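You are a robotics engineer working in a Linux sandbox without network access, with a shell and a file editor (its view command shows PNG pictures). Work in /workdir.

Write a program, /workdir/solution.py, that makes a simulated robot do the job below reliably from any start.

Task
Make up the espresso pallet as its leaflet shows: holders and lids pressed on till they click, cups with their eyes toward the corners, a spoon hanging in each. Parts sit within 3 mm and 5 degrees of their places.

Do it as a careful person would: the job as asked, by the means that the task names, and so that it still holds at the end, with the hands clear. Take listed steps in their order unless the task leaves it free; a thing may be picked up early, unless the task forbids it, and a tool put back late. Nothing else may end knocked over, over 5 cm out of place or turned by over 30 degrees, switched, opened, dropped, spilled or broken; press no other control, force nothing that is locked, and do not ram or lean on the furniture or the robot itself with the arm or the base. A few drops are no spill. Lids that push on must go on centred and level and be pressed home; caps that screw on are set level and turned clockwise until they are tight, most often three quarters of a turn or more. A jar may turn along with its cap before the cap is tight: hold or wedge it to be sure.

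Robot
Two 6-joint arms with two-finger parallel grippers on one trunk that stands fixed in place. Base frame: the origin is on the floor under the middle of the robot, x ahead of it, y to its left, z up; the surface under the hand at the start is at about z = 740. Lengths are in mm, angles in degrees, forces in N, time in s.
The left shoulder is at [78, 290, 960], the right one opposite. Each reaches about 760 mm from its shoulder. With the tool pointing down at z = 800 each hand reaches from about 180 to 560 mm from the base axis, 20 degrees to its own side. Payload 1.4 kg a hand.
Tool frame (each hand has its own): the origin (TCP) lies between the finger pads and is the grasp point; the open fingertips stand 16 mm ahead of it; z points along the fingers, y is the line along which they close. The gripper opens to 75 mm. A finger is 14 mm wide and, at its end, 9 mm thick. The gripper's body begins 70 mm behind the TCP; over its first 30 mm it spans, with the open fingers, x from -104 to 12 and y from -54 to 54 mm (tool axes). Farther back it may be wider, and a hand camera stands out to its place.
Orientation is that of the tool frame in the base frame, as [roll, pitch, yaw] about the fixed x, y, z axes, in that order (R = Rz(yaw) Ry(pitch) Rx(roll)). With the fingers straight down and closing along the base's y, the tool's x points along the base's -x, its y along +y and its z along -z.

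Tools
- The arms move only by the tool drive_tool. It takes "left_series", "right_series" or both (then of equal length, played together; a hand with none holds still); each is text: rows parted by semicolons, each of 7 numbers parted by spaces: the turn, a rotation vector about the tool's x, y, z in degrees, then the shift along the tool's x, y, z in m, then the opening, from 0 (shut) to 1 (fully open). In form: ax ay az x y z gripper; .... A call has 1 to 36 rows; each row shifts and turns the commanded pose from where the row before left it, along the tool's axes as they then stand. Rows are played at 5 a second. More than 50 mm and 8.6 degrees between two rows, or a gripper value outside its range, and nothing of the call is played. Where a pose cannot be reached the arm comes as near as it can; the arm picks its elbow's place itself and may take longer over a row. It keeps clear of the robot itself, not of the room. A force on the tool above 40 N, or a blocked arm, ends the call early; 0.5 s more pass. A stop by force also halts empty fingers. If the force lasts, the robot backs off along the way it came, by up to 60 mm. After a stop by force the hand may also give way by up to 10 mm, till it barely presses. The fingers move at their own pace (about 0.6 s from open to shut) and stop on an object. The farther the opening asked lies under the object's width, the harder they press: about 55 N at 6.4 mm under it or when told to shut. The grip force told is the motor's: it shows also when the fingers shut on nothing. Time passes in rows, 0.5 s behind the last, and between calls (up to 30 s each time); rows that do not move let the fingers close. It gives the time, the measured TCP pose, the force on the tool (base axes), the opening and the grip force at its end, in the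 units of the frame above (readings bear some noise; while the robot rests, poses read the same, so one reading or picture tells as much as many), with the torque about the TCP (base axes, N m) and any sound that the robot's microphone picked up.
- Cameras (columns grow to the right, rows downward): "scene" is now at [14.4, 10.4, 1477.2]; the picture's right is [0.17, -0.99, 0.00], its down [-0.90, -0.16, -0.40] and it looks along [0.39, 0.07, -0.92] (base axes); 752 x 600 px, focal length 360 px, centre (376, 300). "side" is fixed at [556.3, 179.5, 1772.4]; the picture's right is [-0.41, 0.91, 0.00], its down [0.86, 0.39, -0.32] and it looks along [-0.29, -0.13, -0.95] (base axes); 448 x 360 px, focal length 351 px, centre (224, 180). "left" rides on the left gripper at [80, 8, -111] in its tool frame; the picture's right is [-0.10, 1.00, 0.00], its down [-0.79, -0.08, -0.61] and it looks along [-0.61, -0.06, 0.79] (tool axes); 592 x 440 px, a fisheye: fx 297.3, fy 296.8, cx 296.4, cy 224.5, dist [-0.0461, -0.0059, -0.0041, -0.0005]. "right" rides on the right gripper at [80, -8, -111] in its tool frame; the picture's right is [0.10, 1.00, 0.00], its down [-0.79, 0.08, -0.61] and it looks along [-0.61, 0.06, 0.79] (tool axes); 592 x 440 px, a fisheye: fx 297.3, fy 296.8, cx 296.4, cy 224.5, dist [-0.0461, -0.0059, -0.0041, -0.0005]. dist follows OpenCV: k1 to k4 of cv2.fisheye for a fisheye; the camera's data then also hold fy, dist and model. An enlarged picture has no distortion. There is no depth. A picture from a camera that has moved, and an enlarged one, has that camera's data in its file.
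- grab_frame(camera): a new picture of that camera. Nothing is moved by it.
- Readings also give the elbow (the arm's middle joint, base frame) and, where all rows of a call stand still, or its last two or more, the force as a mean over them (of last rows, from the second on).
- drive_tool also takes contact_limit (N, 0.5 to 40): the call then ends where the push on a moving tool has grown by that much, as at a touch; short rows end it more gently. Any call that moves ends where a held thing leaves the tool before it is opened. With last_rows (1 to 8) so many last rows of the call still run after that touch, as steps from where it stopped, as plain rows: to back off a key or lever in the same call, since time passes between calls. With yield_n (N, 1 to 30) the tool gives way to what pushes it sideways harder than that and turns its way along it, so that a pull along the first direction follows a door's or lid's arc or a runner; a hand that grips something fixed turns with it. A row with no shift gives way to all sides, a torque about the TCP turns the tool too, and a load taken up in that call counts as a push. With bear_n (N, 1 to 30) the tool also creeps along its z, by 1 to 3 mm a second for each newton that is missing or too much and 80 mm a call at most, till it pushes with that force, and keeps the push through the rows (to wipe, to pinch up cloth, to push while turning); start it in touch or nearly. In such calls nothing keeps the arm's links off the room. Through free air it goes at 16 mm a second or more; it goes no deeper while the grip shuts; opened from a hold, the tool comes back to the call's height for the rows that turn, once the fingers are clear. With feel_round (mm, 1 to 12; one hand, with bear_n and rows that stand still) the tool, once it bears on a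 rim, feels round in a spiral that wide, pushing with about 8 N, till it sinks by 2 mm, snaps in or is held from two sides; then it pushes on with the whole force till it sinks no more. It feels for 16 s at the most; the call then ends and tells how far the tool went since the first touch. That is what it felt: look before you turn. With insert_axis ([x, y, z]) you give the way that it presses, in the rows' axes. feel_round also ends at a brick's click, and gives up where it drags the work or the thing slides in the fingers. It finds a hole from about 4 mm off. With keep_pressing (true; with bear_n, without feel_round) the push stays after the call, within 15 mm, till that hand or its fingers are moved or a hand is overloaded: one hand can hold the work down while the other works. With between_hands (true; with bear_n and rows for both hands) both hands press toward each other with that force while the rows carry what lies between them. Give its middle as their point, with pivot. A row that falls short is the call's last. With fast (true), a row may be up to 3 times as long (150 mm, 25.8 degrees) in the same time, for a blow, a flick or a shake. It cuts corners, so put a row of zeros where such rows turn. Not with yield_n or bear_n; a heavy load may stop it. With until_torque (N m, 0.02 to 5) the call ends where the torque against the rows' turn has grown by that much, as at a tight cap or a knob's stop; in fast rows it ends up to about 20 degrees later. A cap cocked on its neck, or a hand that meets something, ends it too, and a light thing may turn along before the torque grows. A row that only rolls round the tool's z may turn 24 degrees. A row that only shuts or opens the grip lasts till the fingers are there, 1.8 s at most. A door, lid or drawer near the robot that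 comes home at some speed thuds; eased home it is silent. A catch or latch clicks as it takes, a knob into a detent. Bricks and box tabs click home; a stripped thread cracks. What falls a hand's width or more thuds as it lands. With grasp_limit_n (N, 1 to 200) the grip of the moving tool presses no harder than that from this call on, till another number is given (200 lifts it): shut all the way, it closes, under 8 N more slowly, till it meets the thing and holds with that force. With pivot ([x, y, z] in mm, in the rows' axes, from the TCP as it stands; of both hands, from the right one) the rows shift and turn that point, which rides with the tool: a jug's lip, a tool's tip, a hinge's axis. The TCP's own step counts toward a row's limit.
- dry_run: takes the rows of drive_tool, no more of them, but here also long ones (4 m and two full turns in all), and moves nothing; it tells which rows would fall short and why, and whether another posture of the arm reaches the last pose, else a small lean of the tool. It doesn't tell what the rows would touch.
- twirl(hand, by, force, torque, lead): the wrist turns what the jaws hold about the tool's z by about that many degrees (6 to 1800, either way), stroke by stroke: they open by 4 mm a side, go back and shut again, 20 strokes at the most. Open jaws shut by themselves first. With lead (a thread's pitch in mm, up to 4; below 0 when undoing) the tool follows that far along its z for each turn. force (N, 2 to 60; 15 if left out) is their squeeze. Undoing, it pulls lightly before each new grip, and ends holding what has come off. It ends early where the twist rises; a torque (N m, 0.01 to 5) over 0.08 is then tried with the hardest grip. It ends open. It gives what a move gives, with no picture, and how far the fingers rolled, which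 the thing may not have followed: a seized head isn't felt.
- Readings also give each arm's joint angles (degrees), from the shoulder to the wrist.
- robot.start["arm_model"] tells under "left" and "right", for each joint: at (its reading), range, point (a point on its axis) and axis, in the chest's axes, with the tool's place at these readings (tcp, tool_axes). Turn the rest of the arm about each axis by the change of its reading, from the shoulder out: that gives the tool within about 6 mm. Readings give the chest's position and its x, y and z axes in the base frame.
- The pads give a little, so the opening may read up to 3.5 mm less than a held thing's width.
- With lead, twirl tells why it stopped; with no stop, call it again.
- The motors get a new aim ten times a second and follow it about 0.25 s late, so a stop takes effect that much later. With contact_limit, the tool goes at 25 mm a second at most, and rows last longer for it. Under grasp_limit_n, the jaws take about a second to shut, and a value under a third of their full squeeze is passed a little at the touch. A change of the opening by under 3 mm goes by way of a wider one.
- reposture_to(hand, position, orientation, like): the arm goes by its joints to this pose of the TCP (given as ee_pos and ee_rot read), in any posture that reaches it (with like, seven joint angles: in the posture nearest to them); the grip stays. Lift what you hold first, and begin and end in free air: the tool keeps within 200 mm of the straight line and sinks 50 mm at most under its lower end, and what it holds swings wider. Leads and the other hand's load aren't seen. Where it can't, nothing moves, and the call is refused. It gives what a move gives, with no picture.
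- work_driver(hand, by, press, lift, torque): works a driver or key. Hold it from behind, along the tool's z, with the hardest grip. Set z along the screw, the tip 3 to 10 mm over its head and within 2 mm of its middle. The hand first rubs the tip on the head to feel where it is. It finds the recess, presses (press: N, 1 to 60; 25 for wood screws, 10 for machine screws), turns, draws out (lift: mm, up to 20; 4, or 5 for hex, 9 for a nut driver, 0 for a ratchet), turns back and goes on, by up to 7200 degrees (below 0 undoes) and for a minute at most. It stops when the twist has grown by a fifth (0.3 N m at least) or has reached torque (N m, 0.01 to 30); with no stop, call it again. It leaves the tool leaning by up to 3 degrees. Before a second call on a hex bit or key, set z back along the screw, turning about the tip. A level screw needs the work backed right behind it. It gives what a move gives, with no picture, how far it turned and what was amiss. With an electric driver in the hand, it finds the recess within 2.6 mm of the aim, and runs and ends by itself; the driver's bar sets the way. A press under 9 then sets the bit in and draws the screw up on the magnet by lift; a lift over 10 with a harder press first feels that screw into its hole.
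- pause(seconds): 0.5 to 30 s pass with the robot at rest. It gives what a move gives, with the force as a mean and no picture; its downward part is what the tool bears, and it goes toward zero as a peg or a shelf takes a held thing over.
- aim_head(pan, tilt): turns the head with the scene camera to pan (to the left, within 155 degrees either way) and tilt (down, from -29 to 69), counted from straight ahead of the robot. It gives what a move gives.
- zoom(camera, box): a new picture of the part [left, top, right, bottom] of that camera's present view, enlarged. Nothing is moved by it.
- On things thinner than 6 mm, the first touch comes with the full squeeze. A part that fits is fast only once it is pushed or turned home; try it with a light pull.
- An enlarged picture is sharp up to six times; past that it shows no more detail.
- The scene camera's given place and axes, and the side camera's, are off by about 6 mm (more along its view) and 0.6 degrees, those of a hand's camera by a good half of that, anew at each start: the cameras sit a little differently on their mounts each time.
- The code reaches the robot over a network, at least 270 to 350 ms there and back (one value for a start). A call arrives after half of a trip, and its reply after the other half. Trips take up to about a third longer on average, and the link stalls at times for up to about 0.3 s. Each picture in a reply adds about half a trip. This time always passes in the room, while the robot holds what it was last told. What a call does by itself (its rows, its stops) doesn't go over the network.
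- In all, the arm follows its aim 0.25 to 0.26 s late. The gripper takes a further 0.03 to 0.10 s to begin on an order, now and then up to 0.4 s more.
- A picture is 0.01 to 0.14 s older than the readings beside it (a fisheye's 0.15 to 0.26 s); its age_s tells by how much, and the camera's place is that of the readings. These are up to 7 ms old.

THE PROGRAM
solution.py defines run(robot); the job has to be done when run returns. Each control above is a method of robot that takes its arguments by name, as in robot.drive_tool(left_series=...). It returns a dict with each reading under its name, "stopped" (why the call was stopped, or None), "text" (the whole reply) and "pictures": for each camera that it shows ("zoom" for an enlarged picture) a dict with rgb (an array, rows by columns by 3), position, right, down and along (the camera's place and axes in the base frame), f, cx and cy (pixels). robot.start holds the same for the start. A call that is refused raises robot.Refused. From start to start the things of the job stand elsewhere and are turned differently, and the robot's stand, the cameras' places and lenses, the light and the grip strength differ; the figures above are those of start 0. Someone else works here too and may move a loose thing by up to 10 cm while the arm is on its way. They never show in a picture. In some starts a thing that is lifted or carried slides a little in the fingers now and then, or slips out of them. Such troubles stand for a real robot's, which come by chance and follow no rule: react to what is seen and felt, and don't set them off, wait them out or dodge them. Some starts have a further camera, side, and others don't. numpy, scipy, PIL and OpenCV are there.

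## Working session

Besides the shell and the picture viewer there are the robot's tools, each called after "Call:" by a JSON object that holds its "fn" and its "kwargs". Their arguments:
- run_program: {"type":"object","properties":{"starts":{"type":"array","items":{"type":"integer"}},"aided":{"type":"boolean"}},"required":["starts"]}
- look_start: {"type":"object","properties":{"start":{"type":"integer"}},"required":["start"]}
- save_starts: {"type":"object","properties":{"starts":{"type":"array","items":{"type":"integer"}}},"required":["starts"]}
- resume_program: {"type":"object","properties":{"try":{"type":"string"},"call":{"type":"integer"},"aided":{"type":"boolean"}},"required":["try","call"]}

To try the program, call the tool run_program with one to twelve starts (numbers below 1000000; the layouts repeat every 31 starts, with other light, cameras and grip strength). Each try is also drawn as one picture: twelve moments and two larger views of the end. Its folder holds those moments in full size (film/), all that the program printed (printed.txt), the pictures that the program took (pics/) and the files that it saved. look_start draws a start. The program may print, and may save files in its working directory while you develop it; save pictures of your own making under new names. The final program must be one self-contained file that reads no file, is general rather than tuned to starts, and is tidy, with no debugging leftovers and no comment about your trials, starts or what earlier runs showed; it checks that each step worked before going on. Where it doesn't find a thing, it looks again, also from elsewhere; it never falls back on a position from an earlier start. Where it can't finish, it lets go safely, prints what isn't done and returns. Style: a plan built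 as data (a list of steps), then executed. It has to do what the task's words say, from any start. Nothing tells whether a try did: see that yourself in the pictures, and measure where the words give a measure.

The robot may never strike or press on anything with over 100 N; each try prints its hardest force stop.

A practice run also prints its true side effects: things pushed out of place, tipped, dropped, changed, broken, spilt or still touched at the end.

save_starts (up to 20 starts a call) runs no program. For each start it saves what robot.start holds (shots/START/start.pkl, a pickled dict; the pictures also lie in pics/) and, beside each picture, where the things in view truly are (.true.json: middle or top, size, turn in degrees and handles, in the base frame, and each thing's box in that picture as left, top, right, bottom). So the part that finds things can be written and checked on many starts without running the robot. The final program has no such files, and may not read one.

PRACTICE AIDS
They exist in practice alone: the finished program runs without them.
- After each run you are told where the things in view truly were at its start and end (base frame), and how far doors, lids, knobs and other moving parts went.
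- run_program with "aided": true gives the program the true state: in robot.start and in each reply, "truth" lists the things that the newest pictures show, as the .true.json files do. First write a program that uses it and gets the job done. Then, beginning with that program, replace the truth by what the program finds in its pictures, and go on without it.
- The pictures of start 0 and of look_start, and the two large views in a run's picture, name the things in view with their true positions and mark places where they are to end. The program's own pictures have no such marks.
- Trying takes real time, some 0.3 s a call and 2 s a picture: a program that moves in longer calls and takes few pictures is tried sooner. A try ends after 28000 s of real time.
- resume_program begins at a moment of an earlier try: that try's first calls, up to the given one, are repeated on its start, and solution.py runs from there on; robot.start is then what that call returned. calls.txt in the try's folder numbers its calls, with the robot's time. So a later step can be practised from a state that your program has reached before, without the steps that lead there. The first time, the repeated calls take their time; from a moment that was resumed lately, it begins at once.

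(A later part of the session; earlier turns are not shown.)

```bash
cd /workdir; ls runs | tail -8; cat /tmp/plans.txt | head -120
```

```text
029_start22
029_start23
029_start50
029_start52
030_start22
030_start23
030_start50
030_start53
0 2s
  holder: r75/-0(3); SLIDE [40.  0.] ('left', '-45/8', 2);; r-45/-0(3); r15/-8(5); r-75/-24(6) r105/-0(3); 7s
  cup: l150/8(2); l135/-0(3); l-165/-0(3); l15/-8(11); 6s
  lid: l-105/-0(3); l135/8(3); l-165/8(3); l45/8(3); 7s
  spoon: r0/-0/8H180c(7); l0/31/15H-180c(9); r0/8/15H-180c(6); r0/8/15H180c(7); 7s
  check: [tw 2 re l-180/8/15(8) Sl95/8(3) Sl-180/16(2) az l-45/25,l45/12] [tw 2 re l-180/-0/8(9) Sl-95/8(3) Sl-180/8(2) az l45/25,l0/12] [tw 2 re r-180/8/15(8) Sl85/8(3) Sr-180/16(2) az r45/25,r-0/25] [tw 2 re r-180/-0/8(9) Sr95/8(3) Sr-180/8(2) az r-45/25,r0/12] 5s
7 2s
  holder: l0/8(3);;; r45/-0(3); l-105/-0(4); r75/-0(3); 6s
  cup: l150/-0(2); l-150/-0(2); l-15/8(5); l-165/-0(3); 6s
  lid: l45/8(3); l-135/-0(3); l15/8(3); l-105/8(3); 7s
  spoon: r0/16/15H180c(6) l0/8/8H0c(10); l0/31/15H-180c(10); r0/16/8H0r(5) l-180/-16/15H180c(11); r0/16/15H180c(6); 10s
  check: [tw 2 re l0/0/8(12) Sl95/8(4) Sr-180/16(4) az r-45/25,r0/25] [tw 2 re l-180/8/15(8) Sl-85/8(3) Sl-180/16(2) az l-45/25,l45/25] [tw 2 re l0/0/8(10) Sl-95/8(3) Sl-180/-8(4) az l45/25,l-0/-0] [tw 2 re r-180/16/8(9) Sl85/8(3) Sr-180/16(2) az r45/25,r0/25] 5s
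9 2s
  holder: l-15/8(3);;; r15/8(3); r0/-0(3); r-15/8(3); 6s
  cup: l-180/8(2); l150/-0(3); l0/-0(6); l-165/-0(3); 5s
  lid: l135/8(3); l-135/-0(3); l60/8(4); l-45/-0(4); 7s
  spoon: l0/24/8H-0c(18); l0/31/15H-180c(12); r0/8/15H-180c(7); r0/8/15H180c(6); 6s
  check: [tw 2 re l0/0/8(10) Sl-95/8(3) Sl-180/-8(4) az l45/25,l-0/-10] [tw 2 re l-180/8/15(8) Sl-85/8(3) Sl-180/16(2) az l45/25,l-0/25] [tw 2 re r-180/16/15(11) Sr95/16(3) Sr-180/16(2) az r-45/25,r0/25] [tw 2 re r-180/8/15(8) Sl85/8(3) Sr-180/16(2) az r45/25,r0/25] 5s
3 2s
  holder: r45/-0(3);;; l-15/8(3); r-75/-0(3); l0/-8(4); 7s
  cup: l-180/-0(2); l150/8(2); l-165/8(3); l-15/-0(6); 6s
  lid: l120/8(3); l60/8(3); l-105/8(3); l90/8(3); 8s
  spoon: r0/16/15H180c(6) l0/8/8H0c(11); r0/16/15H180c(6) l0/-0/8H180c(10); l0/31/15H-180c(11); r0/24/15H180c(7); 11s
  check: [tw 2 re l0/8/8(13) Sr95/16(4) Sr-180/8(3) az r-45/25,r0/24] [tw 2 re l-180/0/8(10) Sl-95/8(3) Sl-180/-0(4) az l45/25,l-0/-10] [tw 2 re l-180/8/15(8) Sl-85/8(3) Sl-180/16(2) az l45/25,l-45/25] [tw 2 re r-180/8/15(9) Sl85/8(3) Sr-180/16(2) az r45/25,r0/25] 6s
6 2s
  holder: l-75/8(3);;; r45/-0(4); l0/16(4); r15/8(3); 7s
  cup: l-165/8(3); l150/8(2); l15/8(6); l-165/8(3); 6s
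  lid: l30/-0(4); l-165/16(4); l75/24(5); l75/45(6) l0/8(3); 10s
  spoon: r0/16/15H180c(6) l0/16/8H0c(15); r0/24/15H180c(7) l-180/-0/8H-0c(11); l0/38/15H-180c(8); r0/31/15H180c(7); 11s
  check: [tw 3 re l0/16/8(23) Sr95/24(4) SNONE az r-45/25,r0/23] [tw 2 re l-0/-0/8(11) Sl-95/8(3) Sl-180/-16(5) az l45/25,l-0/-10] [tw 2 re l-180/8/15(8) Sl-85/8(3) Sl-180/16(2) az l45/25,l-0/25] [tw 2 re r-180/16/8(9) Sl85/8(3) Sr-180/16(2) az r45/25,r0/25] 5s
10 1s
  holder: l-75/8(3);;; r15/8(3); r15/8(3); r-90/-0(3); 5s
  cup: l150/8(2); l-165/8(3); l15/8(6); l0/8(6); 8s
  lid: r90/-0(3); l-90/24(4); l90/24(5); l-90/31(7); 10s
  spoon: r0/31/15H-180c(7) l0/16/8H-0c(15); r0/38/15H-180c(8) l0/8/15H180c(9); r0/45/8H-180c(8) l-180/-8/8H-180c(11); r0/45/8H-180c(8); 11s
  check: [tw 3 re l0/16/8(24) Sr95/16(4) Sr-180/8(4) az r-45/25,r0/23] [tw 2 re l-180/8/15(8) Sl-85/8(3) Sl-180/16(2) az l-45/25,r60/25] [tw 3 re l0/8/8(14) Sl-95/16(4) Sl-180/-16(5) az l45/25,l0/-10] [tw 2 re r-180/8/15(9) Sl85/8(3) Sr-180/16(2) az r45/25,r-0/25] 5s
8 2s
  holder: r15/8(3);;; l15/-0(3); r-15/-0(3); r0/8(4); 8s
  cup: l-150/-0(3); l150/8(2); l-165/8(3); l15/8(6); 6s
  lid: l135/-0(4); l60/8(4); r15/31(5); l165/24(5) r-165/-0(5); 10s
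  spoon: r0/8/15H180c(6) l0/24/8H0c(22); r0/16/15H180c(6) l-180/-0/8H180c(10); l0/38/15H-180c(8); r0/16/15H180c(6); 10s
  check: [tw 3 re l0/24/8(40) Sr95/16(4) Sr-180/-24(7) az r-45/25,r-0/8] [tw 3 re l180/0/8(11) Sl-95/16(3) Sl-180/-0(4) az l45/25,l0/-10] [tw 2 re l-180/8/15(8) Sl-85/8(3) Sl-180/16(2) az l45/25,l-45/25] [tw 2 re r-180/16/8(9) Sl85/8(3) Sr-180/16(2) az r45/25,r-45/25] 5s
1 1s
  holder: l75/-0(3);;; l-135/8(4); r45/16(4); r45/38(9); 6s
  cup: l-165/8(3); l150/8(2); l135/-0(6); l-165/8(3); 6s
  lid: l120/-0(4); l-135/16(4); l-30/24(5); l120/31(6) l30/8(4); 9s
  spoon: r0/16/15H180c(6) l0/16/8H0c(16); l0/53/8H-180c(9); r0/16/15H180c(6) l0/8/8H-0c(13); r0/16/15H180c(6); 9s
  check: [tw 3 re l0/16/8(30) Sr95/24(4) SNONE az r-45/25,r0/23] [tw 2 re l-180/8/15(8) Sl-85/8(3) Sl-180/16(2) az l45/25,l-45/25] [tw 3 re l0/8/8(16) Sl-95/16(4) Sl-180/-24(6) az l60/25,l15/-10] [tw 2 re r-180/16/8(9) Sl85/8(3) Sr-180/16(2) az r45/25,r0/25] 4s
11 1s
  holder: l-90/8(3);;; l-75/24(4); r45/-0(3); r45/16(4); 6s
  cup: l-180/8(2); l150/8(2); l15/8(6); l15/8(6); 5s
  lid: l-105/8(4); l45/31(7); l-60/31(5); l0/38(8); 5s
  spoon: r0/31/15H180c(7) l0/16/8H0c(18); r0/31/15H180c(7) l0/8/15H-180c(9); r0/31/15H180c(7) l-180/-0/8H180c(10); r0/31/15H180c(7); 11s
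  check: [tw 3 re l0/24/8(40) Sr95/31(4) SNONE az r-45/40,r-165/-25] [tw 2 re l-180/8/15(8) Sl-85/8(3) Sl-180/16(2) az l-45/25,r45/40] [tw 3 re l-180/-0/8(12) Sl-95/16(4) Sl-180/-8(4) az l45/25,l0/-0] [tw 2 re r180/16/8(9) Sl85/8(3) Sr-180/16(2) az r-45/25,r45/25] 5s
2 1s
  holder: l-75/8(3);;; r45/24(4); r45/24(4); r15/8(3); 6s
  cup: l-165/8(3); l150/8(2); l135/-8(7); l-150/8(3); 6s
  lid: l45/16(4); l-75/16(4); l90/31(7); l-150/24(5); 6s
  spoon: r0/31/15H180c(7) l0/16/8H0c(15); l0/49/15H-180c(9); r0/31/15H180c(7) l0/8/8H-0c(11); r0/38/15H180c(7); 8s
  check: [tw 3 re l0/16/8(23) Sr95/31(4) SNONE az r-60/25,r-15/27] [tw 2 re l-180/8/15(8) Sl-85/8(3) Sl-180/16(2) az l45/25,l-45/25] [tw 3 re l0/8/8(14) Sl-95/16(4) Sl-180/-16(5) az l45/25,l-0/-10] [tw 2 re r-180/16/8(9) Sl85/8(3) Sr-180/16(2) az r45/25,r-45/25] 4s
4 1s
  holder: l-75/8(3);;; l-15/8(3); r-15/16(4); r45/31(5); 6s
  cup: l-165/8(2); l-165/8(3); l-150/8(3); l135/-0(4); 5s
  lid: l-180/16(4); l45/-0(4); l15/16(4); l30/24(5); 6s
  spoon: r0/38/15H180c(7) l0/8/8H-0c(11); r0/45/8H180c(8) l0/16/8H0c(15); l0/49/15H-180c(9); r0/45/8H180c(8); 8s
  check: [tw 2 re l0/8/8(14) Sl-95/16(4) Sl-180/-24(7) az l60/25,l15/-0] [tw 3 re l0/16/8(23) Sl95/16(5) SNONE az r-45/40,r-150/-25] [tw 2 re l-180/8/15(8) Sl-85/8(3) Sl-180/16(2) az l45/25,l0/25] [tw 2 re l-180/0/8(9) Sl85/8(3) Sl-180/16(2) az r45/25,r-0/25] 4s
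5 2s
  holder: r45/16(4);;; r-90/-0(3); l0/-8(4); r90/-8(4); 6s
  cup: l-165/8(3); l-165/16(3); l30/31(7); r-180/49(6) r150/-8(5); 10s
  lid: r-45/8(4); r-60/31(5); r30/49(7) r45/8(4); l-150/49(7) l-60/24(4); 12s
  spoon: r0/31/8H0c(26); r0/8/15H-180c(6) l0/16/8H180c(9); r0/8/15H180c(6); r0/8/15H-180c(6); 9s
  check: [tw 3 re r0/38/8(85) Sr85/45(5) SNONE az l60/21,r-60/21] [tw 3 re l-180/16/8(9) Sl-85/16(3) Sl-180/16(2) az l45/25,l0/25] [tw 3 re r-180/16/8(9) Sr95/16(3) Sr-180/16(2) az r-45/25,r-0/25] [tw 3 re r-180/16/8(9) Sr-95/8(3) Sr-180/16(2) az r45/25,r0/25] 4s
```

```bash
cd /workdir; cat runs/030_start23/log.txt | cut -c1-220 | grep -n '>>>>\|====\|!!\|stop' | head -80
```

```text
13:[76] choose ==== move right holder [421.8 -434.3] h15 p-0 -> [433.4 27.8 767. ] H105 base plate drop 0 cost 3.2 t168.1 cpu51 
35:[113] survey >>>> holder [-0. -0.1 0.1 -0.3 -0.3 -0.6] az-17 c1 truth [([437.0, 26.0, 780.0], -50.0, 0)] [-139.0] 0.96/197
38:[114] choose ==== move right holder [152.2 -180. ] h0 p-35 -> [425. -400. 740.] H-120 base None drop 0 cost 43.5 t231.7 cpu57 
45:[129]  drive  F [-9.0, 11.2, 10.4] z 828.0 w 54.1 row 28 the force on the tool passed its limit at 40 N (the readings are from after the stop); the commanded pose is now the measured on ['the right forearm leant on somet
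46:[129] !! Trouble with the holder at corner 2: the right arm was stopped: stopped in row 28 (right hand): the force on the tool passed its limit at 40 N (the readings are from after the stop); the commanded pose is now th
47:[131]  drive  F [5.0, 2.2, 6.2] z 837.8 w 54.1 row 12 the force on the tool passed its limit at 40 N (the readings are from after the stop); the commanded pose is now the measured on ['the right forearm leant on somethin
48:[133]  drive  F [3.0, -0.9, -1.2] z 783.0 w 54.1  ['the right forearm leant on something, up to 10 N', 'hardest press of base, trunk or arm so far: 41 N', 'stops so far: 2, the hardest at 40 N']
49:[134]  drive  F [3.4, -1.2, -1.5] z 787.4 w 54.1  ['hardest press of base, trunk or arm so far: 41 N', 'stops so far: 2, the hardest at 40 N']
51:[136]  drive  F [-1.8, 1.5, 2.9] z 780.7 w 54.1  ['hardest press of base, trunk or arm so far: 41 N', 'stops so far: 2, the hardest at 40 N']
52:[137]  drive {'contact_limit': 7.0} F [1.1, -0.3, -1.5] z 764.4 w 54.1 row 8 the force on the tool  ['hardest press of base, trunk or arm so far: 41 N', 'stops so far: 2, the hardest at 40 N']
53:[138]  drive  F [0.8, -1.5, -0.9] z 769.9 w 54.1  ['hardest press of base, trunk or arm so far: 41 N', 'stops so far: 2, the hardest at 40 N']
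55:[139]  drive  F [1.0, -0.3, -2.0] z 770.2 w 65.9  ['hardest press of base, trunk or arm so far: 41 N', 'stops so far: 2, the hardest at 40 N']
56:[140]  drive  F [1.4, -1.1, -2.8] z 812.6 w 65.9  ['hardest press of base, trunk or arm so far: 41 N', 'stops so far: 2, the hardest at 40 N']
57:[141]  drive  F [0.2, -0.4, -1.0] z 1005.1 w 65.9  ['hardest press of base, trunk or arm so far: 41 N', 'stops so far: 2, the hardest at 40 N']
58:[142]  drive  F [0.1, -0.6, -1.0] z 1005.2 w 65.9  ['hardest press of base, trunk or arm so far: 41 N', 'stops so far: 2, the hardest at 40 N']
59:[144] choose ==== move right holder [424.8 -400. ] h75 p-0 -> [485.6 -35.7 767. ] H75 base plate drop 0 cost 3.2 t304.8 cpu62 
60:[145]  drive  F [-1.2, 0.2, -0.1] z 865.0 w 74.0  ['hardest press of base, trunk or arm so far: 41 N', 'stops so far: 2, the hardest at 40 N']
62:[147]  drive  F [-1.2, 0.9, 0.4] z 792.2 w 74.0  ['hardest press of base, trunk or arm so far: 41 N', 'stops so far: 2, the hardest at 40 N']
63:[148]  drive  F [-5.1, 1.5, 1.2] z 793.1 w 74.0  ['hardest press of base, trunk or arm so far: 41 N', 'stops so far: 2, the hardest at 40 N']
65:[150]  drive  F [3.4, -2.0, -0.6] z 792.8 w 74.0  ['hardest press of base, trunk or arm so far: 41 N', 'stops so far: 2, the hardest at 40 N']
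66:[151]  drive  F [-1.3, 0.7, 0.5] z 771.5 w 74.0  ['hardest press of base, trunk or arm so far: 41 N', 'stops so far: 2, the hardest at 40 N']
67:[152]  drive  F [-0.7, -0.5, 2.1] z 770.0 w 74.0  ['hardest press of base, trunk or arm so far: 41 N', 'stops so far: 2, the hardest at 40 N']
69:[154]  drive  F [-0.6, -0.6, 1.5] z 758.0 w 74.0  ['hardest press of base, trunk or arm so far: 41 N', 'stops so far: 2, the hardest at 40 N']
70:[155]  drive {'grasp_limit_n': 200.0} F [0.3, -1.2, 1.8] z 757.7 w 54.0  ['hardest press of base, trunk or arm so far: 41 N', 'stops so far: 2, the hardest at 40 N']
71:[156]  drive  F [-0.3, -1.1, -2.6] z 785.0 w 54.0  ['hardest press of base, trunk or arm so far: 41 N', 'stops so far: 2, the hardest at 40 N']
73:[158]  drive  F [-8.2, -6.5, -3.7] z 896.0 w 54.0  ['hardest press of base, trunk or arm so far: 41 N', 'stops so far: 2, the hardest at 40 N']
74:[159]  drive  F [5.7, 5.7, -0.3] z 815.8 w 54.0  ['hardest press of base, trunk or arm so far: 41 N', 'stops so far: 2, the hardest at 40 N']
75:[160]  drive  F [-2.3, -3.1, -1.2] z 819.9 w 54.0  ['hardest press of base, trunk or arm so far: 41 N', 'stops so far: 2, the hardest at 40 N']
78:[163]  drive  F [-2.3, -3.2, 0.0] z 819.3 w 54.0  ['hardest press of base, trunk or arm so far: 41 N', 'stops so far: 2, the hardest at 40 N']
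79:[164]  drive  F [0.6, -0.1, 1.4] z 804.4 w 54.0  ['hardest press of base, trunk or arm so far: 41 N', 'stops so far: 2, the hardest at 40 N']
82:[167]  drive  F [1.9, 1.5, -1.0] z 802.8 w 54.0  ['hardest press of base, trunk or arm so far: 41 N', 'stops so far: 2, the hardest at 40 N']
83:[168]  drive  F [-4.3, -1.6, 0.5] z 801.7 w 54.0  ['hardest press of base, trunk or arm so far: 41 N', 'stops so far: 2, the hardest at 40 N']
86:[171]  drive  F [-3.2, -2.7, 0.6] z 801.2 w 54.0  ['hardest press of base, trunk or arm so far: 41 N', 'stops so far: 2, the hardest at 40 N']
89:[174]  drive  F [-8.9, -6.9, -0.2] z 800.7 w 54.0  ['hardest press of base, trunk or arm so far: 41 N', 'stops so far: 2, the hardest at 40 N']
91:[175]  drive {'contact_limit': 7.0} F [4.2, 3.5, -0.5] z 798.2 w 54.0 row 2 the force on the tool  ['hardest press of base, trunk or arm so far: 41 N', 'stops so far: 2, the hardest at 40 N']
92:[176]  drive  F [-6.6, -4.8, 0.6] z 797.4 w 54.0  ['hardest press of base, trunk or arm so far: 41 N', 'stops so far: 2, the hardest at 40 N']
93:[177]  drive  F [4.2, 3.8, 0.0] z 795.6 w 54.0  ['hardest press of base, trunk or arm so far: 41 N', 'stops so far: 2, the hardest at 40 N']
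94:[178]  drive  F [-4.3, -3.5, 0.0] z 794.0 w 54.0  ['hardest press of base, trunk or arm so far: 41 N', 'stops so far: 2, the hardest at 40 N']
95:[179]  drive  F [1.5, 0.6, -0.8] z 796.1 w 54.0  ['hardest press of base, trunk or arm so far: 41 N', 'stops so far: 2, the hardest at 40 N']
97:[180]  drive  F [-4.8, -4.2, 0.3] z 795.8 w 54.0  ['hardest press of base, trunk or arm so far: 41 N', 'stops so far: 2, the hardest at 40 N']
99:[181]  drive  F [-5.9, -4.7, 1.8] z 792.6 w 54.0  ['hardest press of base, trunk or arm so far: 41 N', 'stops so far: 2, the hardest at 40 N']
101:[182]  drive  F [1.6, 0.4, 6.1] z 790.4 w 54.0  ['heard: snap', 'hardest press of base, trunk or arm so far: 41 N', 'stops so far: 2, the hardest at 40 N']
103:[183]  drive  F [-3.9, -3.6, -3.0] z 794.0 w 54.0  ['hardest press of base, trunk or arm so far: 41 N', 'stops so far: 2, the hardest at 40 N']
105:[184]  drive  F [-4.4, -3.7, -1.2] z 795.3 w 66.0  ['hardest press of base, trunk or arm so far: 41 N', 'stops so far: 2, the hardest at 40 N']
106:[185]  drive  F [-3.6, -3.0, -0.7] z 835.8 w 66.0  ['hardest press of base, trunk or arm so far: 41 N', 'stops so far: 2, the hardest at 40 N']
107:[186]  drive  F [3.6, 3.8, 0.6] z 895.3 w 66.0  ['hardest press of base, trunk or arm so far: 41 N', 'stops so far: 2, the hardest at 40 N']
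110:[188] survey >>>> holder [0. -0.1 -0.1 -0.3 -0.2 -0.6] az-75 c1 truth [([494.0, -37.0, 780.0], -49.0, 0)] [-139.0] 0.95/169
111:[188] >>>> JOB DONE [] 438 [('plate', -139.0, 0), ('o cup', -38.0, 0), ('spoon', 120.0, 0), ('o cup', 16.0, 0), ('spoon', 120.0, 0), ('o cup', -156.0, 0), ('spoon', 120.0, 0), ('o cup', -97.0, 0), ('spoon', 120.0, 0), ('
112:[191]  drive  F [-0.4, 1.3, -1.0] z 1009.0 w 66.0  ['hardest press of base, trunk or arm so far: 41 N', 'stops so far: 2, the hardest at 40 N']
113:[192]  drive  F [2.1, -1.6, 2.0] z 1003.3 w 66.0  ['hardest press of base, trunk or arm so far: 41 N', 'stops so far: 2, the hardest at 40 N']
114:[192] !! Not done: the holder at corner 3 is not in place; the holder at corner 4 is not in place; the cup at corner 1 is not in place; the cup at corner 2 is not in place; the cup at corner 3 is not in place; the cup at
```

```bash
cd /workdir; cat src/g_plan.py
```

```text
# ---------------------------------------------------------------- grasps and ways

PITCHES = (0, 8, -8, 16, -16, 24, -24, 31, 38, 45, 49, 53)
SHORT_GRASPS = ((-35, 6), (-35, 12), (-31, 6), (-31, 12),       # pitch, and how far short of the part's middle
                (49, 8), (53, 8), (53, 14), (53, 19))
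LOOKOUT = shift(x=-15, z=-115)      # the tool, from the middle of a thing that it looks over
LIFTS = {HOLDER: 30.0, CUP: 42.0, LID: 32.0, SPOON: 82.0}       # to come clear of a seat
DROPS = (8, 15, 22, 29, 46)         # a spoon is let go this far over its seat
PINCHES = ((0, 0, 0), (2, -2, 0), (2, 2, 0), (1.5, 0, 2.5), (3, 2, 2.5))    # of a spoon: cost, aside, higher
ASTRIDE = (15.0, 27.0)              # the opening round a spoon's top: across its flat, across its edges
OUT_OF_REACH = 100                  # the cost of a move that cannot be made
MOST_SHIFT = 42.0                   # of the plate, from where it stood
SAFE = 20.0                         # kept from all things on the way


def tips_at(height, heading, pitch):
    """The tool with the lower corner of its fingertips on the z axis, at that height."""
    return hand_pose((0, 0, height), heading, pitch) @ shift(-1 - 8 * math.sin(math.radians(pitch)), 0, -TIP)


@functools.cache
def grasps_of(kind):
    """The tool's poses in a part's frame that hold it between the fingertips: (cost, pose)."""
    grasps = []
    for heading, pitch in itertools.product(range(0, 360, 180 if kind is SPOON else 15), PITCHES):
        cost = abs(pitch - 4) / 14
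        if kind is SPOON:
            grasps += [(cost + extra, hand_pose((0, 0, 0), heading, pitch) @ shift(aside, 0, -TIP - kind.tips - higher))
                       for extra, aside, higher in PINCHES]
        elif {CUP: abs(wrap(heading, 180)) <= 45, HOLDER: abs(wrap(heading, 90)) != 30}.get(kind, True):
            grasps.append((cost + 3 * (kind is CUP and abs(wrap(heading)) < 90), tips_at(kind.tips, heading, pitch)))
    return grasps


@functools.cache
def short_grasps_of(kind):
    """Grasps that only do to fetch a flat part from under the robot's board, or from the end of the reach."""
    return [(5 + short / 3, toward(heading, -math.copysign(short, pitch))
             @ tips_at(kind.tips + (1.8 if pitch < 0 else 1), heading, pitch))
            for heading in range(0, 360, 15) for pitch, short in SHORT_GRASPS if kind in CLICKS]


def lean_of(spoon, upright):
    """How far a spoon's top leans toward the x and the y of that pose."""
    return np.degrees(np.arcsin(spoon.pose[:3, 2] @ upright[:3, :2]))


def twist_of(spoon):
    """How far a hanging spoon is turned from the way that its cup was meant to face."""
    return wrap(yaw_of(inv(spoon.base.seat) @ spoon.base.offset @ spoon.offset), SPOON.period)


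def lack_of_room(plate):
    """How much too near the robot's board the cups' eyes would be, on a plate at that pose."""
    return BOARD_EDGE[0] + 50 - min((plate @ corner @ EYE)[0, 3] for corner in CORNERS)


def opening_for(kind):
    return min(FULL_OPENING, kind.width + (9 if kind is SPOON else 18))


def loose_opening(kind):
    return kind.width + (6 if kind is SPOON else 10)


def nearby(solids, pose):
    return [(solid, at) for solid, at in solids
            if norm(apply(at, solid.middle)[:2] - pose[:2, 3]) < solid.radius + 260]


@dataclass
class Move:
    """One arm takes a part with this grasp, and sets it at `offset` on `base`."""
    arm: Arm
    part: Part
    grasp: np.ndarray               # the tool in the part's frame
    base: Part
    offset: np.ndarray
    drop: float = 0.0               # how far over its seat it is let go
    cost: float = 0.0

    @property
    def goal(self):
        return self.offset if self.base is None else self.base.pose @ self.offset

    def tools(self):
        """Where the tool is to take the part, and where it is to leave it."""
        return self.part.pose @ self.grasp, raised(self.goal, self.drop) @ self.grasp


def cheapest(moves):
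    return min((move for move in moves if move.cost < np.inf), key=lambda move: move.cost, default=None)


class Planner:
    """Chooses arms, grasps and ways that keep clear of the bench's things."""

    def __init__(self, bench, arms):
        self.bench, self.arms = bench, arms
        self.shunned = []           # (arm, tool pose, cost) where something did not work

    def strain(self, arm, tool, lift):
        """How awkward it is to hold the tool there and to lift it; inf where it cannot."""
        room = arm.room(tool)
        if room > 4:
            room = min(room, arm.room(backed(tool, lift)) + 2)
        body = arm.body_room(tool) if room > 4 else -np.inf
        if body < -8:
            return np.inf
        return 20 / room + max(0, 20 - body) / 8 + sum(
            cost for other, pose, cost in self.shunned if other is arm and norm(to_twist(inv(pose) @ tool)) < 12)

    @staticmethod
    def blindness(kind, base, tool):
        """How ill the hand's camera shows a seat from there: at a slant, or from behind the lid."""
        pitch = math.degrees(math.asin(-tool[2, 0]))
        if base is None:
            return 0
        if kind is not SPOON:
            return max(0, pitch - 31) / 3
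        if base.kind is CUP and tool[:3, 1] @ base.pose[:3, 1] > 0:
            return 1 + max(0, pitch) ** 2 / 60
        return 0

    def screening(self, tool, point):
        """The cost of the robot's board standing between the hand's camera and the point."""
        camera = apply(tool, CAMERA_AT)
        if min(camera[0], point[0]) > BOARD_EDGE[0] + 30:
            return 0
        return max(0, 9 - gaps(np.linspace(camera, point, 30), self.bench.board).min())

    def squeeze(self, kind, tool, opening, solids):
        """How tight it is for the hand there; inf where it would touch something."""
        skin = hand_skin(opening)
        if kind is SPOON:
            skin = np.r_[skin, hand_skin(kind.width)[:2 * len(FINGER_SKIN)]]
        else:
            skin[:, 2] = np.minimum(skin[:, 2], TIP - 5)
        points, near = apply(tool, skin), skin[:, 2] > -25
        gap = np.minimum(gaps(points, solids, 20.0), points[:, 2] - TABLE)
        least = min(gap[near].min() + (1.7 if kind is SPOON else 0), gap[~near].min() - 5)
        return 8 / least if least > 2.5 else np.inf

    def grasps(self, kind, start, solids, base=None, choice=grasps_of):
        """The ways to take a part that stands at `start` on that base: (cost, arm, grasp), best first."""
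        found = []
        solids = nearby(solids, start) + moved(kind.bulk[1:] if kind is CUP else [], start)
        for arm, (cost, grasp) in itertools.product(self.arms, choice(kind)):
            cost += self.strain(arm, levelled(start, start[2, 3]) @ grasp, max(HOVER, LIFTS[kind]))
            if cost < np.inf and arm.room(start @ grasp) > 2:
                cost += 2 * (self.blindness(kind, base, start @ grasp) + self.screening(start @ grasp, start[:3, 3]))
                found.append((cost + self.squeeze(kind, start @ grasp, opening_for(kind), solids), arm, grasp))
        return sorted((item for item in found if item[0] < np.inf), key=lambda item: item[0])

    def best_move(self, part, grasps, base, offset, solids, limit=np.inf):
        """The best move of a part to a place with one of the grasps, or None."""
        kind, best = part.kind, None
        goal = offset if base is None else base.pose @ offset
        solids = nearby(solids, goal)
        for (first, arm, grasp), angle in itertools.product(grasps, range(0, 360, kind.period)):
            if first + 1 >= limit:
                break
            seated = goal @ turn(2, angle) @ grasp
            for drop in DROPS if kind is SPOON else (0,):
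                tool = raised(seated, drop)
                cost = np.inf if cramp(tool) else first
                cost += self.blindness(kind, base, tool) + max(0, drop - DROPS[0]) / 7
                if cost + 1 < limit:
                    cost += self.strain(arm, tool, LIFTS[kind] - drop)
                if cost + 1 < limit:
                    cost += self.squeeze(kind, tool, loose_opening(kind), solids)
                    if cost < limit:
                        limit, best = cost, Move(arm, part, grasp, base, offset @ turn(2, angle), drop, cost)
        return best

    def best_straddle(self, spoon, axis):
        """The best pose astride a hanging spoon's top, the fingers closing along that axis, as a move.

        Across the flat, the hand is turned against the spoon's twist, which has play between the fingers.
        """
        goal, solids, moves = spoon.base.pose @ HUNG, nearby(self.bench.obstacles(spoon), spoon.pose), []
        untwist = 0 if axis or abs(twist_of(spoon)) < 2.5 else -np.clip(twist_of(spoon), -5, 5)
        for arm, heading, pitch in itertools.product(self.arms, (180,) if axis else (90, -90), PITCHES[:-2]):
            grasp = tips_at(8.5, heading + untwist, pitch)
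            cost = abs(pitch - 12) / 14 + self.strain(arm, goal @ grasp, HOVER)
            if cost < np.inf:
                cost += self.squeeze(SPOON, goal @ grasp, ASTRIDE[axis], solids)
            moves.append(Move(arm, spoon, grasp, spoon.base, HUNG, 0, cost))
        return cheapest(moves)

    def best_shove(self, handles, motion):
        """The best move that takes one of the handles through a small level motion, or None."""
        moves = [Move(arm, handle, grasp, None, motion @ handle.pose, 0,
                      cost + self.strain(arm, motion @ handle.pose @ grasp, HOVER)) for handle in handles
                 for cost, arm, grasp in self.grasps(handle.kind, handle.pose, self.bench.obstacles(handle))]
        return cheapest(moves)

    def bars_rack(self, pose):
        """Whether the finished pallet, at that pose, would be in the hands' way to a spoon in the rack."""
        solids = self.bench.once_built(pose, LID, SPOON)
        return not all(any(cost < 8 for cost, _, _ in self.grasps(SPOON, spoon.pose, solids))
                       for spoon in self.bench.all_of(SPOON))

    def plate_shift(self):
        """The shift that the plate needs, away from the robot's board or out of the way to the rack, or None."""
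        bench, plate = self.bench, self.bench.plate
        most = MOST_SHIFT - apart(plate.pose, plate.seat)
        others = [part for part in bench.parts if part.root is not plate]
        shifts = ()
        if lack_of_room(plate.pose) > 12:
            shifts = (toward(way, length) for length in np.arange(min(lack_of_room(plate.pose), most), 12, -5)
                      for way in (0, 20, -20))
        elif self.bars_rack(plate.pose):
            shifts = (toward(way, length + 5) for length in np.arange(8, most - 4, 4) for way in range(90, 271, 30)
                      if lack_of_room(toward(way, length) @ plate.pose) < 5
                      and not self.bars_rack(toward(way, length) @ plate.pose))
        return next((motion for motion in shifts if bench.room_for(PLATE, motion @ plate.pose, others) > 8), None)

    def clearings(self, part):
        """Free places on the table, within easy reach."""
        bench = self.bench
        spots = grid(700, 25) + [0, 0, TABLE]
        spots = spots[(spots @ bench.table[:, :3].T + bench.table[:, 3]).max(1) < 0]
        room = gaps(spots + [0, 0, 12], bench.obstacles(part), 85.0)
        reach = np.hypot(spots[:, 0] - SHOULDER[0], abs(spots[:, 1]) - SHOULDER[1])
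        awkward = abs(reach - 370) / 4 + abs(spots[:, 1]) / 20 - room
        chosen = []
        for i in np.argsort(awkward):
            if room[i] > part.kind.radius + 14 and spots[i, 0] > 260 and len(chosen) < 6 \
                    and all(norm(spots[i] - other) > 60 for other in chosen):
                chosen.append(spots[i])
        return chosen

    def rests(self, part):
        """Places where the part may be set down on its way: (base, offset)."""
        if part.kind is SPOON:
            slots = [(cup, HUNG) for cup in self.bench.all_of(CUP)]
            slots = [(rack, slot) for rack in self.bench.all_of(RACK) for slot in RACK_SLOTS] + slots
            return [(base, slot) for base, slot in slots
                    if all(apart(base.pose @ slot, spoon.pose) > 15 for spoon in self.bench.all_of(SPOON))]
        return [(None, standing(*spot, yaw)) for spot in self.clearings(part)
                for yaw in np.arange(0, part.kind.period, 30)]

    def hardship(self, spoons, cup, solids):
        """How hard it would be to hang the spoons straight in that cup, all told."""
        moves = [self.best_move(spoon, self.grasps(SPOON, spoon.pose, solids), cup, HUNG, solids)
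                 for spoon in spoons]
        return sum(move.cost if move else OUT_OF_REACH for move in moves)

    def replaceable(self, free):
        """The hung spoons whose eye one of the free spoons could get to."""
        return [spoon for spoon in self.bench.all_of(SPOON) if spoon not in free
                and self.hardship(free, spoon.base, self.bench.obstacles(spoon, *free)) < OUT_OF_REACH * len(free)]

    def next_move(self, parts, base, offset):
        """The move that brings one of the parts to the place, or else nearer to it."""
        best, least, grasps = None, np.inf, {}
        for part in parts:
            solids = self.bench.obstacles(part)
            grasps[part] = self.grasps(part.kind, part.pose, solids, part.base)
            best = self.best_move(part, grasps[part], base, offset, solids, least) or best
            least = best.cost if best else least
        if least < 11 or (best and apart(best.part.pose, best.goal) < 15):
            return best
        for part in (part for part in parts if part.base is None):
            short = self.grasps(part.kind, part.pose, self.bench.obstacles(part), choice=short_grasps_of)
            grasps[part] = sorted(grasps[part] + short, key=lambda item: item[0])
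        part = min(parts, key=lambda p: grasps[p][0][0] if grasps[p] else np.inf)
        solids = self.bench.obstacles(part)
        for rest in self.rests(part):
            move = self.best_move(part, grasps[part], *rest, solids, least - 6)
            onward = move and self.best_move(part, self.grasps(part.kind, move.goal, solids, move.base),
                                             base, offset, solids, least - move.cost - 3)
            if onward:
                best, least = move, move.cost + onward.cost + 3
            if least < 13:
                break
        return best

    def lookouts(self, arms, part, heading=None):
        """Poses high over the part, best first and each from another side: (arm, pose).

        They show a cup's eye; a spoon is seen aslant from outside, which shows its lean both ways.
        """
        cup = next((p for p in (part, part.base) if p and p.kind is CUP), None)
        hung = any(member.kind is SPOON for member in self.bench.group_of(part))
        solids, skin = nearby(self.bench.obstacles(), part.pose), hand_skin(FULL_OPENING)
        views, taken = [], []
        for arm, swing, pitch, lean in itertools.product(arms, range(-180, 180, 15),
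                                                         (-25, -10, 0, 12, 25, 40, 55), (0, 18, 36)):
            facing = swing + (arm.heading if heading is None else heading)
            tool = hand_pose(part.middle, facing, pitch) @ LOOKOUT
            tool = raised(tool, max(0, TABLE + 125 - tool[2, 3]))
            outward = standing(*apply(tool, CAMERA_AT), bearing(part.middle - arm.shoulder))
            tool = outward @ turn(1, -lean) @ inv(outward) @ tool
            cost = abs(swing) / 70 + abs(pitch - 25 * hung) / 15 + lean / 12 + min(apart(arm.pose, tool), 300) / 100
            if cup:
                behind = math.cos(math.radians(facing - yaw_of(cup.pose)))
                cost += max(14 * (behind + 0.6), -3 * (behind + 0.6)) if hung \
                    else max(0, behind - 0.2) * (4 + pitch / 6)
            if not lean or arm.would_see(tool, part.middle):
                cost += self.strain(arm, tool, 0) + self.screening(tool, part.middle)
                views.append((cost, facing, arm, tool))
        for cost, facing, arm, tool in sorted(views, key=lambda view: view[0]):
            if cost < np.inf and all(abs(wrap(facing - other)) > 40 for other in taken) \
                    and gaps(apply(tool, skin), solids).min() > 12:
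                taken.append(facing)
                yield arm, tool

    def overlook(self, arm, point, heading, pitch=0.0):
        """A pose well over all things that the arm can reach, as near as may be to the one asked for."""
        solids, skin = self.bench.obstacles(), hand_skin(FULL_OPENING)
        for lean, swing in sorted(itertools.product((0, -10, 10, 20, 30), (0, -25, 25, -50, 50)), key=norm):
            tool = standing(*point[:2], TABLE, heading + swing) @ turn(1, -lean) \
                @ hand_pose((0, 0, point[2] - TABLE), 0, pitch)
            if self.strain(arm, tool, 0) < np.inf and gaps(apply(tool, skin), solids, 50.0).min() > 40:
                return tool
        return None

    def way(self, arm, goal):
        """Poses that lead up, across and down to the goal."""
        start, load = arm.pose, arm.load
        skin = hand_skin(max(arm.opening, arm.width))
        if load:
            skin = np.vstack([skin, apply(load.offset, load.kind.skin)])
        solids = self.bench.obstacles(load)

        def gap(pose):
            points = apply(pose, skin)
            return min(gaps(points, solids).min(), points[:, 2].min() - TABLE, arm.body_room(pose) + 5)

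        ways = []
        for height in min(start[2, 3], goal[2, 3]) + np.array([0, 25, 50, 80, 110, 150, 190]):
            for inward in (0, 1):
                tops = [raised(pose, max(0, height - pose[2, 3])) for pose in (start, goal)]
                across = arm.swing(*tops)
                if inward:
                    middle = hand_pose((330, np.mean([top[1, 3] for top in tops]), height), -20 * arm.side)
                    across = arm.swing(tops[0], middle) + arm.swing(middle, tops[1])
                least = min(gap(pose) for pose in across)
                up = [between(start, across[0], share) for share in (0.3, 0.6, 1)]
                down = [between(across[-1], goal, share) for share in (0.4, 0.7, 1)]
                for end, poses in ((start, up), (goal, down)):
                    tightest = min(gap(pose) for pose in poses)
                    if tightest < min(gap(end), SAFE) - 4:
                        least = min(least, tightest)
                ways.append((least, up + across + across[-1:] + down))
                if least >= SAFE:
                    return ways[-1][1]
        least, poses = max(ways, key=lambda item: item[0])
        if least < 4:
            raise Trouble(f'no clear way for the {arm.name} arm')
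        return poses
```

```bash
cd /workdir; sed -n 36,60p runs/030_start23/log.txt | cut -c1-520; ls runs/030_start23; sed -n 110,145p runs/030_start23/calls.txt | cut -c1-200
```

```text
[113] #### checkpoint 1 the holder at corner 2
[114]  dry every row is in reach
[114] choose ==== move right holder [152.2 -180. ] h0 p-35 -> [425. -400. 740.] H-120 base None drop 0 cost 43.5 t231.7 cpu57 
[117] refit holder True [146.6 -184.9 740.6] y-3.3 t0.2 d[-5.7 -4.9 0.6 0. ] 0.50/8 0.50/8 0.94/49
[119] refit holder True [146.3 -183.7 743.1] y-3.3 t0.3 d[-0.3 1.2 2.5 -0. ] 0.90/43 0.27/8 0.94/103
[122] refit holder True [145.2 -183.4 743.9] y-3.3 t0.5 d[-1.1 0.3 0.7 0. ] 1.00/33 0.25/4 0.88/49
[125] settle n2 miss [-2. -0.3 2.5 -0.4 0.5 0.1] 
[126]  drive {'grasp_limit_n': 200.0} F [2.0, -1.3, 5.3] z 755.2 w 54.1  
[128] sight_load holder True w54.1 t0.6 d[1. 0.4 -0.4 -8.9 0.2 12.8] SLID 0.90/70 0.90/70 0.67/41 0.96/189
[129]  drive  F [-9.0, 11.2, 10.4] z 828.0 w 54.1 row 28 the force on the tool passed its limit at 40 N (the readings are from after the stop); the commanded pose is now the measured on ['the right forearm leant on something, up to 41 N', 'hardest press of base, trunk or arm so far: 41 N', 'stops so far: 1, the hardest at 40 N']
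[129] !! Trouble with the holder at corner 2: the right arm was stopped: stopped in row 28 (right hand): the force on the tool passed its limit at 40 N (the readings are from after the stop); the commanded pose is now the measured one.
[131]  drive  F [5.0, 2.2, 6.2] z 837.8 w 54.1 row 12 the force on the tool passed its limit at 40 N (the readings are from after the stop); the commanded pose is now the measured on ['the right forearm leant on something, up to 42 N', 'hardest press of base, trunk or arm so far: 41 N', 'stops so far: 2, the hardest at 40 N']
[133]  drive  F [3.0, -0.9, -1.2] z 783.0 w 54.1  ['the right forearm leant on something, up to 10 N', 'hardest press of base, trunk or arm so far: 41 N', 'stops so far: 2, the hardest at 40 N']
[134]  drive  F [3.4, -1.2, -1.5] z 787.4 w 54.1  ['hardest press of base, trunk or arm so far: 41 N', 'stops so far: 2, the hardest at 40 N']
[135] sight_load holder True w54.1 t0.5 d[-0. -0. 0. -0. -0. 0.] 0.91/71 0.90/70 0.70/43 0.97/192
[136]  drive  F [-1.8, 1.5, 2.9] z 780.7 w 54.1  ['hardest press of base, trunk or arm so far: 41 N', 'stops so far: 2, the hardest at 40 N']
[137]  drive {'contact_limit': 7.0} F [1.1, -0.3, -1.5] z 764.4 w 54.1 row 8 the force on the tool  ['hardest press of base, trunk or arm so far: 41 N', 'stops so far: 2, the hardest at 40 N']
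[138]  drive  F [0.8, -1.5, -0.9] z 769.9 w 54.1  ['hardest press of base, trunk or arm so far: 41 N', 'stops so far: 2, the hardest at 40 N']
[138] lower [0.2 -0.1 11.3 -0.2 0.2 -0.4] 
[139]  drive  F [1.0, -0.3, -2.0] z 770.2 w 65.9  ['hardest press of base, trunk or arm so far: 41 N', 'stops so far: 2, the hardest at 40 N']
[140]  drive  F [1.4, -1.1, -2.8] z 812.6 w 65.9  ['hardest press of base, trunk or arm so far: 41 N', 'stops so far: 2, the hardest at 40 N']
[141]  drive  F [0.2, -0.4, -1.0] z 1005.1 w 65.9  ['hardest press of base, trunk or arm so far: 41 N', 'stops so far: 2, the hardest at 40 N']
[142]  drive  F [0.1, -0.6, -1.0] z 1005.2 w 65.9  ['hardest press of base, trunk or arm so far: 41 N', 'stops so far: 2, the hardest at 40 N']
[144] choose ==== move right holder [424.8 -400. ] h75 p-0 -> [485.6 -35.7 767. ] H75 base plate drop 0 cost 3.2 t304.8 cpu62 
[145]  drive  F [-1.2, 0.2, -0.1] z 865.0 w 74.0  ['hardest press of base, trunk or arm so far: 41 N', 'stops so far: 2, the hardest at 40 N']
calls.txt
film
film.png
log.txt
pics
printed.txt
seen.pkl
solution.py
110 227.7 s drive_tool
111 231.7 s drive_tool
112 232.0 s zoom
113 232.8 s zoom
114 234.3 s dry_run
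115 242.7 s drive_tool
116 244.2 s drive_tool
117 244.5 s zoom
118 248.7 s drive_tool
119 249.0 s zoom
120 250.6 s drive_tool
121 252.7 s drive_tool
122 253.0 s zoom
123 254.6 s drive_tool
124 256.3 s drive_tool
125 257.6 s drive_tool
126 259.4 s drive_tool
127 261.8 s drive_tool
128 262.2 s zoom
129 270.0 s drive_tool
130 271.8 s pause
131 276.1 s drive_tool
132 277.4 s pause
133 283.3 s drive_tool
134 284.6 s drive_tool
135 284.9 s zoom
136 286.8 s drive_tool
137 289.3 s drive_tool
138 290.6 s drive_tool
139 292.2 s drive_tool
140 294.1 s drive_tool
141 302.1 s drive_tool
142 303.4 s drive_tool
143 304.8 s pause
144 305.1 s grab_frame
145 313.6 s drive_tool
```

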